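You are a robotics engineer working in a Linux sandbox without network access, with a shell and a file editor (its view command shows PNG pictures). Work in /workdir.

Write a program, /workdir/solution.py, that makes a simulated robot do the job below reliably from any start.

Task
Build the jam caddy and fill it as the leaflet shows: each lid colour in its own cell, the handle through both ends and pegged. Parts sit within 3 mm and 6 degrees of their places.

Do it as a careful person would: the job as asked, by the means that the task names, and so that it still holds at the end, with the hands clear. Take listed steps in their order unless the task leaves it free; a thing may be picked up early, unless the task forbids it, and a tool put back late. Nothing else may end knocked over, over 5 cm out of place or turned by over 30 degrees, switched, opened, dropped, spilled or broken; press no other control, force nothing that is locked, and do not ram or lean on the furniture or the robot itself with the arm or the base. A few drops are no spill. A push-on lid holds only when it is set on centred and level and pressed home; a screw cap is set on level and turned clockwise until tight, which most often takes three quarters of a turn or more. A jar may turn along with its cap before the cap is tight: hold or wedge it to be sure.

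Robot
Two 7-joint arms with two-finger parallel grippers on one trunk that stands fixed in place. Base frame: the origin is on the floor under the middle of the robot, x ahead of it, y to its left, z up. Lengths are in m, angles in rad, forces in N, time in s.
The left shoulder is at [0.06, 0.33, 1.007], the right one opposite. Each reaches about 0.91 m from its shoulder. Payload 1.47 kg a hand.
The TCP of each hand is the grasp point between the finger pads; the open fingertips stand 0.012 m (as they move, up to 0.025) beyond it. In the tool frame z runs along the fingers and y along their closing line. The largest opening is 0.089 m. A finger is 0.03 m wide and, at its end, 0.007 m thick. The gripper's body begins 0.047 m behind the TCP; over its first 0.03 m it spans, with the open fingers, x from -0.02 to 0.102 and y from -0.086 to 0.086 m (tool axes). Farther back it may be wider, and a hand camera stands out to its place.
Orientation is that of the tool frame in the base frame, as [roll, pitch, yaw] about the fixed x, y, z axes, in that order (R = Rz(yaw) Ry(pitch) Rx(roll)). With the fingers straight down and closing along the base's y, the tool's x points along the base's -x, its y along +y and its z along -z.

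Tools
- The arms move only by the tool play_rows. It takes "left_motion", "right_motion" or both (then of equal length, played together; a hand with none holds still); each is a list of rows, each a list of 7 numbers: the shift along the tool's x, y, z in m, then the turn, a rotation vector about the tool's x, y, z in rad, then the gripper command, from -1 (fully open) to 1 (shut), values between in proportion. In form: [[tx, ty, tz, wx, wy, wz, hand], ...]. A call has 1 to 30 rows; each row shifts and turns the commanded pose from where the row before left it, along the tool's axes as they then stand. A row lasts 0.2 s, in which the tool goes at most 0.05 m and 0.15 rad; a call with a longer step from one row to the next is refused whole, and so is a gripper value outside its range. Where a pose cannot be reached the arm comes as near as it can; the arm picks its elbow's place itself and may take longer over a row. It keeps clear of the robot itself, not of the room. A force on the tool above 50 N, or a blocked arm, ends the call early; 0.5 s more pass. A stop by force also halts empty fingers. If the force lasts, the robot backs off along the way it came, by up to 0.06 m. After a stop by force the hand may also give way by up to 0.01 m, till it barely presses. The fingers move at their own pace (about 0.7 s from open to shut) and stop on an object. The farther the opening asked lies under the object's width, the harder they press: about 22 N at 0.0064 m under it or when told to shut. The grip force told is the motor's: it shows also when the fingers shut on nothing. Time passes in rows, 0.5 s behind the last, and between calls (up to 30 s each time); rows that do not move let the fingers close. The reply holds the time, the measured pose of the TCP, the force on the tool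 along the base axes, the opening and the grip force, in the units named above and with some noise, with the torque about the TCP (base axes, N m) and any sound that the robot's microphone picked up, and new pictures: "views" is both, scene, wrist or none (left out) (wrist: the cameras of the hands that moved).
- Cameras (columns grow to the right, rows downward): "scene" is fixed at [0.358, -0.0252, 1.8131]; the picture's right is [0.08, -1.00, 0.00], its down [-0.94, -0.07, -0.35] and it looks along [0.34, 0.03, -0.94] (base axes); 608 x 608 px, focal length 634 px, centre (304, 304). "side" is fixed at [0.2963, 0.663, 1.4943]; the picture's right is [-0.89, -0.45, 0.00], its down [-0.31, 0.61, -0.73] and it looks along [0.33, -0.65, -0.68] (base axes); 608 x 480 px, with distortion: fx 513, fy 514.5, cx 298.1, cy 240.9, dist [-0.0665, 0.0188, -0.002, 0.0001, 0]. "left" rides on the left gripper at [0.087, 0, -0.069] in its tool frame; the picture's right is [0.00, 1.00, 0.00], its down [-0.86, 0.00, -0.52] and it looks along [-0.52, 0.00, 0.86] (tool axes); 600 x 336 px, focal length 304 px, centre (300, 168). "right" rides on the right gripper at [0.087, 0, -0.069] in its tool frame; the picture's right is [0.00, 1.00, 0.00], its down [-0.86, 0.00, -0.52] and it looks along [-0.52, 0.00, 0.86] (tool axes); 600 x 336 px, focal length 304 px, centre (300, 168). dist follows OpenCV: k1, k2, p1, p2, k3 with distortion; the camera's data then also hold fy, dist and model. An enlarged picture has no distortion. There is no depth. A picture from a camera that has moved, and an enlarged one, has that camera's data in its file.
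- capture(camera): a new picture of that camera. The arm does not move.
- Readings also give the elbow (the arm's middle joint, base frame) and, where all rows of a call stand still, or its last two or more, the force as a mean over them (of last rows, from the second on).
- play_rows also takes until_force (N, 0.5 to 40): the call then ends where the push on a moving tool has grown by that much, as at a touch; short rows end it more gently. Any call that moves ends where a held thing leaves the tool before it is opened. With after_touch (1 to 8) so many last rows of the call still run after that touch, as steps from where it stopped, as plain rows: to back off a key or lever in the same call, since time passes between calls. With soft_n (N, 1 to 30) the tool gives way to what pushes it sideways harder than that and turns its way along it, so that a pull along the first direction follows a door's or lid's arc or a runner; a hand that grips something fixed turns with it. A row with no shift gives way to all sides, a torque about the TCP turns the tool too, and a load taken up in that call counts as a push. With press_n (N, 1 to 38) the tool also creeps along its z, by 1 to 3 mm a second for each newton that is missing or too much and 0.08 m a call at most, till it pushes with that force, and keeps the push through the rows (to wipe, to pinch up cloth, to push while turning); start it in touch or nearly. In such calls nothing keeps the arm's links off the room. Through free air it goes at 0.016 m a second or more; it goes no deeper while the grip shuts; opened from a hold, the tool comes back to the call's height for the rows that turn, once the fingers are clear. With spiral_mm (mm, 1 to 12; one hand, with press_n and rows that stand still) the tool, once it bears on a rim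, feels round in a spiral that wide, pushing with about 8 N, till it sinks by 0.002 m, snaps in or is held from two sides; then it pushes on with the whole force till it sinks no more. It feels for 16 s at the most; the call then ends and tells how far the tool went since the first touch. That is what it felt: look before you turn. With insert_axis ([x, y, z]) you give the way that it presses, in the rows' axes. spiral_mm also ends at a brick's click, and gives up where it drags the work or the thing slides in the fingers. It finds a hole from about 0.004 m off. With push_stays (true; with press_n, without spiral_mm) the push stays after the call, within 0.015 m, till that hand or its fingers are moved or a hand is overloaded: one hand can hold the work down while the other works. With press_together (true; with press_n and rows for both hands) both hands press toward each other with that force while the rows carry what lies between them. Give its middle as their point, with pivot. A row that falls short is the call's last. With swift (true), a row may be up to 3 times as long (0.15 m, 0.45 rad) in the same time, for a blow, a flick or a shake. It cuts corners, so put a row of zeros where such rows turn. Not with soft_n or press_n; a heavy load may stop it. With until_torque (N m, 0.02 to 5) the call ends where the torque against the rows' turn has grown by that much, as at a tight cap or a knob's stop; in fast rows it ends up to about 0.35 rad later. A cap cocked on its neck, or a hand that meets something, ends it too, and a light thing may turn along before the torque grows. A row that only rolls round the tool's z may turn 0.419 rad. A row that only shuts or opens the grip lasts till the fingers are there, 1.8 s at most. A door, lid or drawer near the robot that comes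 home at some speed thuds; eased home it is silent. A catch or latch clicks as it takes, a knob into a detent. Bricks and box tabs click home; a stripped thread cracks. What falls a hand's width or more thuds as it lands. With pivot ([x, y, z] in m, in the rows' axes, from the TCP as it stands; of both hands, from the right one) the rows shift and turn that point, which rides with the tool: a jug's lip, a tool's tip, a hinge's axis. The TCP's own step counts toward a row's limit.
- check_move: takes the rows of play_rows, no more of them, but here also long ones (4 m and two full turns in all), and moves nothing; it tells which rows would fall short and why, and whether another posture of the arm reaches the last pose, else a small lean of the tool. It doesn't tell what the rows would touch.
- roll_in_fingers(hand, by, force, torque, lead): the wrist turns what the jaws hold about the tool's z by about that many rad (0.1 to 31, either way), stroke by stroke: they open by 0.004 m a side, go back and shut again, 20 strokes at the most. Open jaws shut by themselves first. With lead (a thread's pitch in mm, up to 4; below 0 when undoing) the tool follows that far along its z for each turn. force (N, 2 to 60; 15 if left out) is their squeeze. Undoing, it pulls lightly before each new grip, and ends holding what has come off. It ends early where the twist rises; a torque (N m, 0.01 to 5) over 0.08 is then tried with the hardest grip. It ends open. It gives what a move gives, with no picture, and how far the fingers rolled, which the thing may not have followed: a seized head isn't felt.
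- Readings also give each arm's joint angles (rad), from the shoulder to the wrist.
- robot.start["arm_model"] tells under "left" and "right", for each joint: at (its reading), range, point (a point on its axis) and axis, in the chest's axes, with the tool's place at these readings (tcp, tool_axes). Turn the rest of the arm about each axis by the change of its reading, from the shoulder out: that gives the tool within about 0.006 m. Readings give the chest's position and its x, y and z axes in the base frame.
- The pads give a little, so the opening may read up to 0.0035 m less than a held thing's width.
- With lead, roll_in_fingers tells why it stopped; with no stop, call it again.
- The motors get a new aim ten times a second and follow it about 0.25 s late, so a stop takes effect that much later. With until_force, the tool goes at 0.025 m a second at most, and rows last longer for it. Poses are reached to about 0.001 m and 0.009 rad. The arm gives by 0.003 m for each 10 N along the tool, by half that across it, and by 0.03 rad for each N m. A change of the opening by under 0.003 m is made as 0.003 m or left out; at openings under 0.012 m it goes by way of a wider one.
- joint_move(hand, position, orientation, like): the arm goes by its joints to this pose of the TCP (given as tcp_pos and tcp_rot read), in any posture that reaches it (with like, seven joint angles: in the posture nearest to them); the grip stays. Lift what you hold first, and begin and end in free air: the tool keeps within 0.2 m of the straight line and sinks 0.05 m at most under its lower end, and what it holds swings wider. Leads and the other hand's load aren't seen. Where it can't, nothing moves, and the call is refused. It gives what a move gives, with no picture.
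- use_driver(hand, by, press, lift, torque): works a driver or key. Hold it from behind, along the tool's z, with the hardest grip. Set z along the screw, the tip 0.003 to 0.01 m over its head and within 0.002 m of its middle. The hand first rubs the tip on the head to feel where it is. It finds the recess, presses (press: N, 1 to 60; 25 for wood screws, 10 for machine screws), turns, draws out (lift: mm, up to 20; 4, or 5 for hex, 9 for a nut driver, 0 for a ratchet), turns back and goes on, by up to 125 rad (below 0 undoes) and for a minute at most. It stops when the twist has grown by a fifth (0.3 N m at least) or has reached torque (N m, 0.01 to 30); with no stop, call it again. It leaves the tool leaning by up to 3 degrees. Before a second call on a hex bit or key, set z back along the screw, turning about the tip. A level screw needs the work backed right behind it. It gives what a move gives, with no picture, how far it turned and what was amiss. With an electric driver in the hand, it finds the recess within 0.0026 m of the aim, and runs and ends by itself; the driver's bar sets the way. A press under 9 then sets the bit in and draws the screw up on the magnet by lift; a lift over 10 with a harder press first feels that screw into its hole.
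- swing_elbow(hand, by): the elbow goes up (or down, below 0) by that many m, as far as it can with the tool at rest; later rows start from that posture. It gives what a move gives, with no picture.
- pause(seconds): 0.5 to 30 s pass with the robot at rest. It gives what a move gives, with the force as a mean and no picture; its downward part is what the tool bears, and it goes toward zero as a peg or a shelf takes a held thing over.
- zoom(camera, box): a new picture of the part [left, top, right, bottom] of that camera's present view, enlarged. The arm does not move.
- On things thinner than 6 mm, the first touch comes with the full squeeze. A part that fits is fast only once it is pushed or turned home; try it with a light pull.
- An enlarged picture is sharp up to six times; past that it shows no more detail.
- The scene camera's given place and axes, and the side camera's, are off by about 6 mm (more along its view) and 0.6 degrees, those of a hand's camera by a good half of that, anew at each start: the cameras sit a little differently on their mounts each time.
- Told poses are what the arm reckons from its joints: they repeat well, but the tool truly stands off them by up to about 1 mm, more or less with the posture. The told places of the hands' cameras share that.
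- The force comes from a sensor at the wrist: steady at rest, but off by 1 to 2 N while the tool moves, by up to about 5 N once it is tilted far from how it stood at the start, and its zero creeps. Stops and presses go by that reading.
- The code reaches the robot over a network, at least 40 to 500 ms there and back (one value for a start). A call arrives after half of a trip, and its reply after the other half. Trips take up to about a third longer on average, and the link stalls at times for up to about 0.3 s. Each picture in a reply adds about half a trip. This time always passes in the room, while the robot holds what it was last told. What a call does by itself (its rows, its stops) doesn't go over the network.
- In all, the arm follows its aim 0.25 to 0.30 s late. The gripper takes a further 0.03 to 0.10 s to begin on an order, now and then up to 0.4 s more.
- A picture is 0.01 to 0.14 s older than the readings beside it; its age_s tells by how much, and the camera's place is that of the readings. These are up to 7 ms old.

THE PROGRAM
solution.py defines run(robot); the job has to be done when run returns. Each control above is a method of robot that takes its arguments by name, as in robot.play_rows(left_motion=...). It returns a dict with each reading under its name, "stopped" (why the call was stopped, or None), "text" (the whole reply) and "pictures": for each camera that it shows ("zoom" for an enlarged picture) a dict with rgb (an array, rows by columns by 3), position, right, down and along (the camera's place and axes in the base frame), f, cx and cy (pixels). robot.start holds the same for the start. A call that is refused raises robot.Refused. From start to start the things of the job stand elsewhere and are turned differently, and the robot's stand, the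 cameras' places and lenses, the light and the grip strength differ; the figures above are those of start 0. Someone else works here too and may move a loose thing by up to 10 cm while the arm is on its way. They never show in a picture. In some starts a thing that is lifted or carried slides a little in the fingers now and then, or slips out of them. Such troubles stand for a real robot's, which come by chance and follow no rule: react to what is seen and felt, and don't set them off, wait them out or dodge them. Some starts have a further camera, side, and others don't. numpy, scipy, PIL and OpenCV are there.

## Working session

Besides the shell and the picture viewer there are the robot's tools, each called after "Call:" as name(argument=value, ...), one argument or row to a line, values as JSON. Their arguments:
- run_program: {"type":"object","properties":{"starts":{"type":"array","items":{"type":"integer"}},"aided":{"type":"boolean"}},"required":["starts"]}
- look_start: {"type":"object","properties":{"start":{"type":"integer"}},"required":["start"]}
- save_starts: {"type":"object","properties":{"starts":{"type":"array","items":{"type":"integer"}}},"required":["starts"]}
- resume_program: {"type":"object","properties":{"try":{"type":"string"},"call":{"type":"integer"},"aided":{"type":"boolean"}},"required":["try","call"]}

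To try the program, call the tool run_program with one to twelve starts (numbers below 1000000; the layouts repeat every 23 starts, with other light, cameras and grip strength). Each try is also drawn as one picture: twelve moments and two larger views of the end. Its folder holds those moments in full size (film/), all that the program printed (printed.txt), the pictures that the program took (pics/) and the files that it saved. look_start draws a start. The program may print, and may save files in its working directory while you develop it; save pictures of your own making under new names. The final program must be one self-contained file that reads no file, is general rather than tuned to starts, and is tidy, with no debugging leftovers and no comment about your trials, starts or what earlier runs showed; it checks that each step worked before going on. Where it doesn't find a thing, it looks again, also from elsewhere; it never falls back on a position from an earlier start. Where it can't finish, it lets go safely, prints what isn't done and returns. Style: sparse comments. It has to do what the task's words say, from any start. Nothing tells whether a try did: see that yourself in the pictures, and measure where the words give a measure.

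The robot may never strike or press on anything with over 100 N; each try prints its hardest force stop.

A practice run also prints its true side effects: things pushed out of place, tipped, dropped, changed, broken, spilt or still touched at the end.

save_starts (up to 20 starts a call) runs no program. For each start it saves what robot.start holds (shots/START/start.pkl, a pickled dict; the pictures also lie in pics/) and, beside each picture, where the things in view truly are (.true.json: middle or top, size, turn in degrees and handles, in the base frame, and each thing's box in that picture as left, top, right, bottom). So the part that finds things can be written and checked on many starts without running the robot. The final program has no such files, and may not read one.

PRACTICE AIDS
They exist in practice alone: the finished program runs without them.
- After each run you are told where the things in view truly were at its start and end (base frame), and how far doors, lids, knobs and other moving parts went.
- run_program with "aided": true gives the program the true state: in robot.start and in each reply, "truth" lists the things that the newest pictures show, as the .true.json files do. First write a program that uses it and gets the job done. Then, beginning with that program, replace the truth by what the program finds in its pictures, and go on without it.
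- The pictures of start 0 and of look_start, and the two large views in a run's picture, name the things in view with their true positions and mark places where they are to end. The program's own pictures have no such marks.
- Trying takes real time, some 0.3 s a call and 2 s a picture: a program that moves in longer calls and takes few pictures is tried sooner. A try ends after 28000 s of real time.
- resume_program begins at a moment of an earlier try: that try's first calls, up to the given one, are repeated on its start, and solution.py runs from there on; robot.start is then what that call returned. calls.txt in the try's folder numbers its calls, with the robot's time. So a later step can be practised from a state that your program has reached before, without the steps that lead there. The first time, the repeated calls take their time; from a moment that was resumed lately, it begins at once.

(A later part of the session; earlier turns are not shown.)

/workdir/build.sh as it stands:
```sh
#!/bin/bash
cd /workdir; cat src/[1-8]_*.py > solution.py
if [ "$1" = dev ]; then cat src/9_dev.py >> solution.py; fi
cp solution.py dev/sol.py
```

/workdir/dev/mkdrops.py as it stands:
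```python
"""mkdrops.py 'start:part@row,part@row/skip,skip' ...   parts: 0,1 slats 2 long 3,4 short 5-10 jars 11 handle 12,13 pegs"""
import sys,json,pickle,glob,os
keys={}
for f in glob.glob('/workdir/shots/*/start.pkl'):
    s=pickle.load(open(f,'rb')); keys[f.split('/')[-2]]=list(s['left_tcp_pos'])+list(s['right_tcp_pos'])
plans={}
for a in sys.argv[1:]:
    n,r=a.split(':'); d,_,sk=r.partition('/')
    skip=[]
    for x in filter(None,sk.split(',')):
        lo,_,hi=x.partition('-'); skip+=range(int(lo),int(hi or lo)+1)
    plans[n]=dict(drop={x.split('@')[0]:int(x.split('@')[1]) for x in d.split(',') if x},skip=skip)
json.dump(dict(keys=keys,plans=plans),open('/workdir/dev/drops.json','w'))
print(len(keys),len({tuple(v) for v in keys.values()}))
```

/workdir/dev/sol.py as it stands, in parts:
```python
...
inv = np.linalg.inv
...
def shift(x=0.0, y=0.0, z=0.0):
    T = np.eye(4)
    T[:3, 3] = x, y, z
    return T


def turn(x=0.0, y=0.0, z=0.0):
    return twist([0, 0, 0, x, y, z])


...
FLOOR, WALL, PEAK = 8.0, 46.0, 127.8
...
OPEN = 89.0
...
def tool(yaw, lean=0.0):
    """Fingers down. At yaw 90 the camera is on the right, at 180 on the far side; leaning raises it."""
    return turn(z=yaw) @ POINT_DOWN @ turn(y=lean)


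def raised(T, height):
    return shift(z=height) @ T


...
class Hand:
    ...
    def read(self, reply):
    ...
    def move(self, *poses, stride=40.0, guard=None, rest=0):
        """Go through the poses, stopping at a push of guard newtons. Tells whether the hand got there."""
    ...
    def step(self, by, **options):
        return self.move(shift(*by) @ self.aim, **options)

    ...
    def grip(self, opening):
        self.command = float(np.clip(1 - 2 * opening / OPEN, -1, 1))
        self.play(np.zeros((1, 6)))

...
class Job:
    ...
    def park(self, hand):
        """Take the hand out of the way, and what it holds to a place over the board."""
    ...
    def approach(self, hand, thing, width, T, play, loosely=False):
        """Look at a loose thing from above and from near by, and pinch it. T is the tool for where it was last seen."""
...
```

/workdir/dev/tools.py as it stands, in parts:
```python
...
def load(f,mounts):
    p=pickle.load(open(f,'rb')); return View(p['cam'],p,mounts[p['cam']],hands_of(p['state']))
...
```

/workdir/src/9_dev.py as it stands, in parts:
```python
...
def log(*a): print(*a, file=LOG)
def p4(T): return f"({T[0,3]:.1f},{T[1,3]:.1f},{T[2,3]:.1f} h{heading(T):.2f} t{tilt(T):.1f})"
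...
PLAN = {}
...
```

```bash
cd /workdir && ls runs | tail -14 | tr '\n' ' '; ls runs/024_start100 | grep -v -E '^(fit|sight|carve|register)' | tr '\n' ' '; cat src/2_vision.py
```

```text
023_start33 023_start34 024_start100 024_start101 024_start102 024_start103 024_start104 024_start105 024_start106 024_start107 024_start108 024_start109 024_start98 024_start99 calls.txt film film.png log.txt pics printed.txt search_frame.pkl search_handle.pkl solution.py texts.txt # ---------------------------------------------------------------- pictures

# Hue range and saturation range, after balancing on the cream board.
COLOURS = {
    "red": (-14, 13, 0.45, 1), "orange": (15, 40, 0.55, 1), "yellow": (46, 68, 0.42, 1),
    "green": (80, 130, 0.35, 1), "blue": (205, 245, 0.42, 1), "purple": (262, 315, 0.3, 1),
    "wood": (8, 42, 0.24, 1), "pine": (22, 56, 0.13, 0.68), "paint": (85, 175, 0.14, 1),
    "pink": (-14, 10, 0.25, 1), "brown": (8, 29, 0.15, 1), "cream": (-180, 180, 0, 0.16),
}
LIDS = ("red", "orange", "yellow", "green", "blue", "purple")
OPPONENT = np.array([[0.33, 0.33, 0.33], [1.2, -1.2, 0], [0.7, 0.7, -1.4]], np.float32).T


def sample(image, uv):
    return cv2.remap(image, uv.astype(np.float32), None, cv2.INTER_LINEAR, borderMode=cv2.BORDER_REPLICATE)


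class View:
    """One picture, with where its camera and both hands stood."""

    def __init__(self, camera, picture, mount, hands, cream=(1.0, 0.89, 0.7)):
        self.camera, self.mount, self.hands = camera, mount, hands
        self.rgb = np.asarray(picture["rgb"])[..., :3]
        self.told = shift(*np.asarray(picture["position"]) * 1000)
        axes = np.array([picture["right"], picture["down"], picture["along"]]).T
        self.told[:3, :3] = Rotation.from_matrix(axes).as_matrix()
        self.f, self.centre = picture["f"], np.array([picture["cx"], picture["cy"]]) - 0.5
        self.size = np.array(self.rgb.shape[1::-1])
        self.nudge, self.maps = np.eye(4), {}
        self.small = cv2.resize(self.rgb, None, fx=0.125, fy=0.125, interpolation=cv2.INTER_AREA) + 2.0
        self.grid = np.dstack(np.meshgrid(*(np.linspace(0, 1, n) for n in self.small.shape[1::-1])))
        x, y, _ = np.moveaxis(self.ground(self.grid * self.size, BOARD_Z), 2, 0)
        red, _, blue = np.moveaxis(self.small, 2, 0)
        self.pale = ((x > 500) & (x < 850) & (np.abs(y) < 520) & (self.small.min(2) > 50) & (red < 252)
                     & (blue > 0.5 * red) & (blue < 0.97 * red))
        self.cream = np.median((self.small / red[..., None])[self.pale], 0) if self.pale.mean() > 0.2 else cream
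        self.gain = (np.mean(self.cream) / np.array(self.cream)).astype(np.float32)
        self.image = cv2.GaussianBlur(self.rgb.astype(np.float32), (0, 0), 0.7) * self.gain

    @cached_property
    def tones(self):
        """The picture relative to the colour that the board has at each place in it."""
        u, v = 2 * self.grid.reshape(-1, 2).T - 1
        A, logs = np.c_[u * 0 + 1, u, v, u * u, u * v, v * v], np.log(self.small * self.gain).reshape(-1, 3)
        level = np.percentile(logs, 75)
        weight = use = 1.0 * (self.pale.ravel() & (np.ptp(logs, axis=1) < 0.2))
        for spread in (0.15, 0.1, 0.06):
            field = level + A @ np.linalg.solve(A.T @ (A * weight[:, None]) + np.diag([0.3, 1, 1, 2, 2, 2]),
                                                A.T @ ((logs - level) * weight[:, None]))
            weight = use / (1 + (np.abs(logs - field).max(1) / spread) ** 2) ** 2
        field = np.exp(field).reshape(self.small.shape).astype(np.float32)
        return (self.image + 2) / cv2.resize(field, self.rgb.shape[1::-1])

    @property
    def pose(self):
        return self.told @ self.mount.pose @ self.nudge

    def project(self, points):
        c = apply(inv(self.pose), points)
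        depth = c[..., 2]
        return c[..., :2] / np.maximum(depth, 1.0)[..., None] * self.f + self.centre, depth

    def ground(self, uv, z):
        """Where the rays through these pixels meet the level z."""
        T = self.pose
        uv = (np.asarray(uv, float) - self.centre) / self.f
        rays = np.concatenate([uv, np.ones_like(uv[..., :1])], axis=-1) @ T[:3, :3].T
        return T[:3, 3] + rays * ((z - T[2, 3]) / np.minimum(rays[..., 2:], -1e-3))

    def inside(self, uv, border=2):
        return ((uv >= border) & (uv <= self.size - 1 - border)).all(-1)

    def place(self, thing):
        if thing.parent is None:
            return thing.pose
        if isinstance(thing.parent, str):
            return self.hands[thing.parent][0] @ thing.pose
        return self.place(thing.parent) @ thing.pose

    def colour(self, name):
        """How much each pixel is of that colour, from 0 to 1."""
        if name not in self.maps:
            h0, h1, s0, s1 = COLOURS[name]
            hue, sat, value = cv2.split(cv2.cvtColor(self.tones, cv2.COLOR_RGB2HSV))
            off = np.abs(wrap(hue - (h0 + h1) / 2)) - (h1 - h0) / 2
            if name == "pine":
                sat = sat + 0.15 * np.log(value)
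            self.maps[name] = (np.clip(1 - off / 6, 0, 1) * np.clip(0.5 + (sat - s0) / (0.8 * s0 + 1e-6), 0, 1)
                               * np.clip(1 - (sat - s1) / 0.1, 0, 1) * np.clip(value / 0.05 - 1, 0, 1))
        return self.maps[name]

    def outlines(self, shape, T):
        """Each solid's outline in pixels."""
        out = []
        for solid in shape.solids:
            uv, depth = self.project(apply(T, solid))
            if depth.min() > 12:
                out.append(cv2.convexHull(uv.clip(-20000, 20000).astype(np.float32))[:, 0])
        return out

    def cover(self, placed, grow=0):
        mask = np.zeros(self.rgb.shape[:2], np.uint8)
        for shape, T in placed:
            for outline in self.outlines(shape, T):
                cv2.fillConvexPoly(mask, (outline * 8).round().astype(np.int32), 1, shift=3)
        return cv2.dilate(mask, np.ones((2 * grow + 1,) * 2, np.uint8)) > 0

    def hand_shapes(self):
        return [(hand_at(opening), T) for T, opening in self.hands.values()]

    def unhidden(self, X, thing, others):
        """Which of the thing's points are in the picture, with nothing else in front."""
        uv, depth = self.project(X)
        keep, eye = self.inside(uv, 5) & (depth > 30), self.pose[:3, 3]
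        blockers = [(o.shape, self.place(o), -0.2 if o.parent is thing else 0.6) for o in others if o is not thing]
        for other, placed, margin in blockers + [(s, p, 1.2) for s, p in self.hand_shapes()]:
            back = inv(placed)
            keep[keep] = ~other.hides(apply(back, X[keep]), apply(back, eye), margin)
        return keep

    def tint(self, thing, others):
        """How much each visible sample of the thing has its colour."""
        X = apply(self.place(thing), MARKS.get(thing.kind, thing.shape).core)
        column, row = self.project(X[self.unhidden(X, thing, others)])[0].round().astype(int).T
        return self.colour(thing.colour)[row, column]

    def edges(self, thing, others):
        """The thing's edge samples that show: indices, points, pixels, normals, pixels per mm and weights."""
        shape, T = thing.shape, self.place(thing)
        eye = apply(inv(T), self.pose[:3, 3])
        rays = eye - shape.points
        rays /= norm(rays, axis=1)[:, None]
        a, b = (rays * shape.n1).sum(1), (rays * shape.n2).sum(1)
        outline = a * b < 0
        k = np.flatnonzero((outline | (shape.sharp & (a > 0.1) & (b > 0.1)))
                           & (np.abs((rays * shape.tangents).sum(1)) < 0.96))
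        k = k[~shape.hides(shape.points[k], eye, -0.2)]
        X = apply(T, shape.points[k])
        uv, depth = self.project(X)
        keep = self.unhidden(X, thing, others) & (X[:, 2] > BOARD_Z + 2.5)
        k, X, uv, depth = k[keep], X[keep], uv[keep], depth[keep]
        along = self.project(X + 0.1 * shape.tangents[k] @ T[:3, :3].T)[0] - uv
        normals = np.c_[-along[:, 1], along[:, 0]] / norm(along, axis=1)[:, None]
        return k, X, uv, normals, self.f / depth, np.where(outline[k], 1.0, 0.5) * shape.weight[k]

    def nearest_edge(self, uv, normals, reach):
        """Offset along each normal to the best colour step within reach (pixels), and its contrast."""
        d = span(np.ceil(reach.max()) + 1.5, 0.5)
        tangents = np.c_[normals[:, 1], -normals[:, 0]]
        profile = 0
        for side in (-1.5, 0, 1.5):
            q = (uv[:, None] + normals[:, None] * d[:, None] + side * tangents[:, None]).astype(np.float32)
            profile = profile + cv2.remap(self.image, q[..., 0], q[..., 1], cv2.INTER_CUBIC,
                                          borderMode=cv2.BORDER_REPLICATE) / 3
        step = norm((profile[:, 2:] - profile[:, :-2]) @ OPPONENT, axis=2)
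        contrast = step[:, 1:-1] / (profile[:, 2:-2].mean(2) + 25)
        peak = (step[:, 1:-1] >= step[:, 2:]) & (step[:, 1:-1] > step[:, :-2])
        d = d[2:-2]
        score = peak * np.minimum(contrast, 0.2 + 0.2 * contrast) * np.exp(-(d / reach[:, None]) ** 2)
        k, i = score.argmax(1), np.arange(len(uv))
        a, b, c = step[i, k], step[i, k + 1], step[i, k + 2]
        found = (score[i, k] > 0) & (np.abs(d[k]) < 1.5 * reach)
        return (d[k] + 0.25 * (a - c) / np.minimum(a - 2 * b + c, -1e-6)) * found, contrast[i, k] * found


class Mount:
    """How a camera truly sits, against where it is told to be."""

    def __init__(self):
        self.pose = np.eye(4)


FINE = (2.5, 2, 1.5, 1.2, 0.9, 0.7, 0.6)
COARSE = (6, 5, 4, 3) + FINE


def fit(views, used, world, free, reaches=FINE):
    """Move the free things, mounts and views until the edges of the used things match the pictures.

    free maps each of them to the spread of its six degrees of freedom, in its own axes.
    Returns, for each used thing, the share of its edge samples that match and their whole weight.
    """
    slot = {key: slice(6 * i, 6 * i + 6) for i, key in enumerate(free)}
    field = {key: "nudge" if isinstance(key, View) else "pose" for key in free}
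    first = {key: getattr(key, field[key]).copy() for key in free}
    stiffness = np.concatenate([1 / np.maximum(np.array(s, float), 1e-4) ** 2 for s in free.values()] or [[]])
    tally = {}

    def slopes(T, X, direction):
        local, pull = apply(inv(T), X), direction @ T[:3, :3]
        return np.c_[pull, np.radians(np.cross(local, pull))]

    for reach in reaches:
        rows = []
        for view, thing in itertools.product(views, used):
            k, X, uv, normals, scale, weight = view.edges(thing, world)
            if len(k) < 4:
                continue
            window = np.maximum(reach * scale, 1.5)
            offset, contrast = view.nearest_edge(uv, normals, window)
            camera = view.pose
            across = np.c_[normals, -((uv - view.centre) / view.f * normals).sum(1)] @ camera[:3, :3].T
            J = np.zeros((len(k), len(stiffness)))
            link = thing
            while isinstance(link, Thing):
                if link in slot:
                    J[:, slot[link]] = slopes(view.place(link), X, across)
                link = link.parent
            for key in (view, view.mount):
                if key in slot:
                    J[:, slot[key]] = -slopes(camera, X, across)
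            noise = 2.5 ** 2 * (0.2 ** 2 + (0.25 / scale) ** 2)
            rows.append((J, offset / scale, weight * np.clip(contrast / 0.12, 0, 1) ** 2 / noise,
                         0.45 * window / scale, contrast, weight, np.full(len(k), used.index(thing)),
                         np.maximum(0.6, 0.8 / scale)))
        if not rows:
            return {thing: (0.0, 0) for thing in used}
        J, miss, trust, width, contrast, weight, owner, allowed = (np.concatenate(c) for c in zip(*rows))
        delta = np.zeros(len(stiffness))
        if free:
            drift = np.concatenate([untwist(inv(first[key]) @ getattr(key, field[key])) for key in free])
            for _ in range(6):
                w = trust / (1 + ((miss - J @ delta) / width) ** 2) ** 2
                delta = np.linalg.solve(J.T @ (J * w[:, None]) + np.diag(stiffness),
                                        J.T @ (w * miss) - stiffness * drift)
            for key in free:
                setattr(key, field[key], getattr(key, field[key]) @ twist(delta[slot[key]]))
        good = (np.abs(miss - J @ delta) < allowed) & (contrast > 0.05)
        for i, thing in enumerate(used):
            total = weight[owner == i].sum()
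            tally[thing] = (weight[good & (owner == i)].sum() / max(total, 1e-6), total)
    return tally


def plainest(views, thing, world, poses):
    """The one of these poses, all near the thing's own in attitude, at which its edges show best."""
    score = np.zeros(len(poses))
    for view in views:
        k, _, _, normals, scale, weight = view.edges(thing, world)
        every = slice(None, None, 1 + len(k) // 300)
        k, side, weight = k[every], (normals * np.maximum(scale, 1)[:, None])[every], weight[every] * every.step
        for i in range(0, len(poses) if len(k) else 0, 1000):
            placed = view.place(thing) @ inv(thing.pose) @ poses[i:i + 1000]
            uv = view.project(apply(placed, thing.shape.points[k]))[0]
            a, b = (sample(view.image, uv + s * side) for s in BOTH)
            contrast = norm((a - b) @ OPPONENT, axis=2) / ((a + b).mean(2) / 2 + 25)
            score[i:i + 1000] += np.minimum(contrast, 0.2) @ weight
    return poses[score.argmax()]


def scan(views, thing, world, *ranges):
    """The thing's pose, shifted and turned about its middle over these six ranges, whose edges show best."""
    moves = twist(np.array(list(itertools.product(*(np.atleast_1d(r) for r in ranges))), float))
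    return plainest(views, thing, world, thing.pose @ about(thing.shape.middle, moves))


def tinted(views, thing, world):
    tint = np.concatenate([view.tint(thing, world) for view in views])
    return tint.sum() / (len(tint) + 2)


def settle(views, thing, world, starts, spread):
    """Fit one thing from each start and keep the best. Returns the shares of its edges and colour that show."""
    results = []
    for thing.pose, reaches in starts:
        share, weight = fit(views, [thing], world, {thing: spread}, reaches)[thing]
        results.append((share * weight / (weight + 1), tinted(views, thing, world), thing.pose))
    share, tint, thing.pose = max(results, key=lambda r: r[0] + (1 if thing.kind == "peg" else 0.3) * r[1])
    return share, tint


def spot(view, shape, like, known, guess, reach, turns=(0,), cell=1.5):
    """Slide and turn the shape's outline over a colour map, near the guess.

    like is the map; known marks the pixels that count. Returns the score and pose of each peak, best first.
    """
    middle = apply(guess, shape.middle)
    level = middle[2]
    candidates = []
    for angle in turns:
        T = about(middle, turn(z=angle)) @ guess
        candidates.append((T, [(view.ground(o, level)[:, :2] - middle[:2]) / cell for o in view.outlines(shape, T)]))
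    if not all(outlines for _, outlines in candidates):
        return [(0.0, guess)]
    band = max(2, int(round(max(min(5.0, shape.radius / 5), shape.radius / 25) / cell)))
    half = int(min(np.abs(np.vstack([o for _, outlines in candidates for o in outlines])).max(), 400)) + band + 2
    slide = int(np.ceil(reach / cell))
    axis = np.arange(-half - slide, half + slide + 1) * cell
    X, Y = np.meshgrid(middle[0] + axis, middle[1] + axis)
    uv, depth = view.project(np.dstack([X, Y, np.full(X.shape, level)]))
    uv = uv.astype(np.float32)
    counts = cv2.remap(known.astype(np.float32), uv[..., 0], uv[..., 1], cv2.INTER_LINEAR) * (depth > 1)
    like = cv2.remap(like, uv[..., 0], uv[..., 1], cv2.INTER_LINEAR) * counts
    scores = []
    for _, outlines in candidates:
        body = np.zeros((2 * half + 1,) * 2, np.uint8)
        for outline in outlines:
            cv2.fillConvexPoly(body, ((outline + half) * 16).round().astype(np.int32), 1, shift=4)
        ring = cv2.dilate(body, cv2.getStructuringElement(cv2.MORPH_ELLIPSE, (2 * band + 1,) * 2)) - body
        score = 0
        for mask, sign in ((body, 1), (ring, -1)):
            hit, seen = (cv2.matchTemplate(m, mask.astype(np.float32), cv2.TM_CCORR) for m in (like, counts))
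            score = score + sign * hit / (0.85 * seen + 0.15 * mask.sum())
        scores.append(score)
    best, which = np.max(scores, axis=0), np.argmax(scores, axis=0)
    peaks = np.argwhere((best > 0.1) & (best == cv2.dilate(best, np.ones((int(40 / cell) | 1,) * 2))))
    found = [(best[y, x], shift((x - slide) * cell, (y - slide) * cell) @ candidates[which[y, x]][0]) for y, x in peaks]
    return sorted(found, key=lambda peak: -peak[0]) or [(0.0, guess)]


def blobs(like, least):
    """Centre, area and pixels of each patch of a colour map."""
    count, labels, stats, centres = cv2.connectedComponentsWithStats((like > 0.5).astype(np.uint8))
    order = [i for i in np.argsort(-stats[:, 4]) if i and stats[i, 4] >= least]
    return [(centres[i], stats[i, 4], np.argwhere(labels == i)[:, ::-1]) for i in order[:12]]


def read_plan(view, axes):
    """The lid colours of the leaflet's view from above: {(row, column): colour}, rows from near, columns from right."""
    discs = {c: [(p, a) for p, a, _ in blobs(view.colour(c), 12)] for c in LIDS if c != "orange"}
    cells = list(itertools.product(range(2), range(3)))
    for anchor, area in discs["blue"]:
        size = np.sqrt(area)
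        picks = {}
        for colour, found in discs.items():
            near = [(a, tuple(p)) for p, a in found if norm(p - anchor) < 5.5 * size and 0.35 < a / area < 3]
            if near:
                picks[colour] = max(near)[1]
        if len(picks) < len(discs):
            continue
        P = apply(inv(axes), view.ground(list(picks.values()), BOARD_Z + 30))[:, :2]
        for layout in itertools.permutations(cells, len(picks)):
            A = np.c_[np.array(layout), np.ones(len(layout))]
            (row, column, _), *_ = solution = np.linalg.lstsq(A, P, rcond=None)
            if (row[0] > 1.5 * abs(row[1]) and column[1] > 1.5 * abs(column[0])
                    and np.abs(A @ solution[0] - P).max() < 0.15 * column[1]):
                plan = dict(zip(layout, picks))
                return {cell: plan.get(cell, "orange") for cell in cells}
    return None
```

```bash
cd /workdir && cat >> src/9_dev.py <<'EOF'

# ---- the frame is moved without the job knowing
_insist3 = Job.insist
def insist3(self, step, *a):
    if a and step.__name__ != "review" and str(self.parts.index(a[0])) in PLAN.get("shove", {}):
        dx, dy, da = PLAN["shove"].pop(str(self.parts.index(a[0])))
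        frame, hand = self.frame, self.left
        believed = frame.pose
        self.park(self.right)
        H = shift(0, 89.3, PEAK) @ tool(180, 30)
        if self.approach(hand, frame, 7.9, frame.pose @ H, play=37):
            end = shift(dx, dy) @ frame.pose @ turn(z=da)
            hand.move(end @ inv(frame.pose) @ hand.aim, stride=8)
            hand.grip(30); hand.move(raised(hand.aim, 70)); hand.grip(OPEN); self.park(hand)
            log("SHOVED to", p4(end))
        frame.pose = believed
    return _insist3(self, step, *a)
Job.insist = insist3
EOF
python - <<'EOF'
import re
p='/workdir/dev/mkdrops.py'
s=open(p).read()
s=s.replace("plans[n]=dict(drop={x.split('@')[0]:int(x.split('@')[1]) for x in d.split(',') if x},skip=skip)",
"plans[n]=dict(drop={x.split('@')[0]:int(x.split('@')[1]) for x in d.split(',') if '@' in x},skip=skip,shove={x.split('>')[0]:[float(v) for v in x.split('>')[1].split('_')] for x in d.split(',') if '>' in x})")
open(p,'w').write(s)
EOF
cat dev/drops.023.json | python -c "
import json,sys
d=json.load(sys.stdin)
for k,v in d['plans'].items(): print(k,v['drop'])"
grep -h -E "DROP" runs/023_start*/log.txt | grep -E "peg|long" | cut -c1-80; grep -n "review2\|def review" src/9_dev.py
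```

```text
23 {'0': 8, '5': 2, '12': 4}
24 {'1': 14, '6': 6, '13': 9}
25 {'2': 12, '7': 9, '11': 4}
26 {'3': 10, '8': 3, '12': 7}
27 {'4': 13, '9': 7, '13': 12}
28 {'2': 6, '10': 10, '11': 8}
29 {'3': 16, '5': 8, '13': 2}
30 {'0': 13, '6': 11, '12': 2}
31 {'4': 7, '8': 12, '13': 6}
32 {'2': 15, '9': 2, '12': 9}
33 {'1': 5, '7': 4, '13': 14}
34 {'3': 4, '10': 5, '11': 12}
DROP peg (604.0,163.8,884.4 h13.75 t0.3)
DROP peg (647.0,50.1,884.0 h44.21 t0.1)
DROP long divider (627.4,150.2,884.3 h15.22 t0.0)
DROP peg (616.4,110.2,884.5 h33.29 t0.0)
DROP peg (619.9,-41.2,884.1 h61.99 t1.3)
DROP long divider (686.0,208.1,883.2 h1.22 t0.6)
DROP peg (666.1,176.5,807.3 h29.75 t0.4)
DROP peg (597.6,126.7,806.7 h13.16 t0.7)
DROP peg (655.4,40.0,884.1 h35.81 t0.1)
DROP long divider (632.8,-34.6,884.4 h19.72 t0.1)
DROP peg (619.7,57.9,884.4 h46.48 t0.6)
DROP peg (613.6,-126.6,885.0 h69.52 t0.1)
164:def review2(self, peg):
178:Job.review = review2
```

```bash
cd /workdir && python dev/mkdrops.py '115:1>70_40_15,12@4' '116:3>10_-80_-20,13@2' '117:7>60_50_10,12@2' '118:11>50_-40_-12,13@6' '119:2@15,12@1' '120:2@6,12@7' '121:2@12,13@14' '122:12@9,3@8' '123:13@4,0@10' '124:12@3,13@3' && ./build.sh dev && python -c "import ast;ast.parse(open('solution.py').read())"
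cp -r src keep/src_025
```

```text
52 52
```

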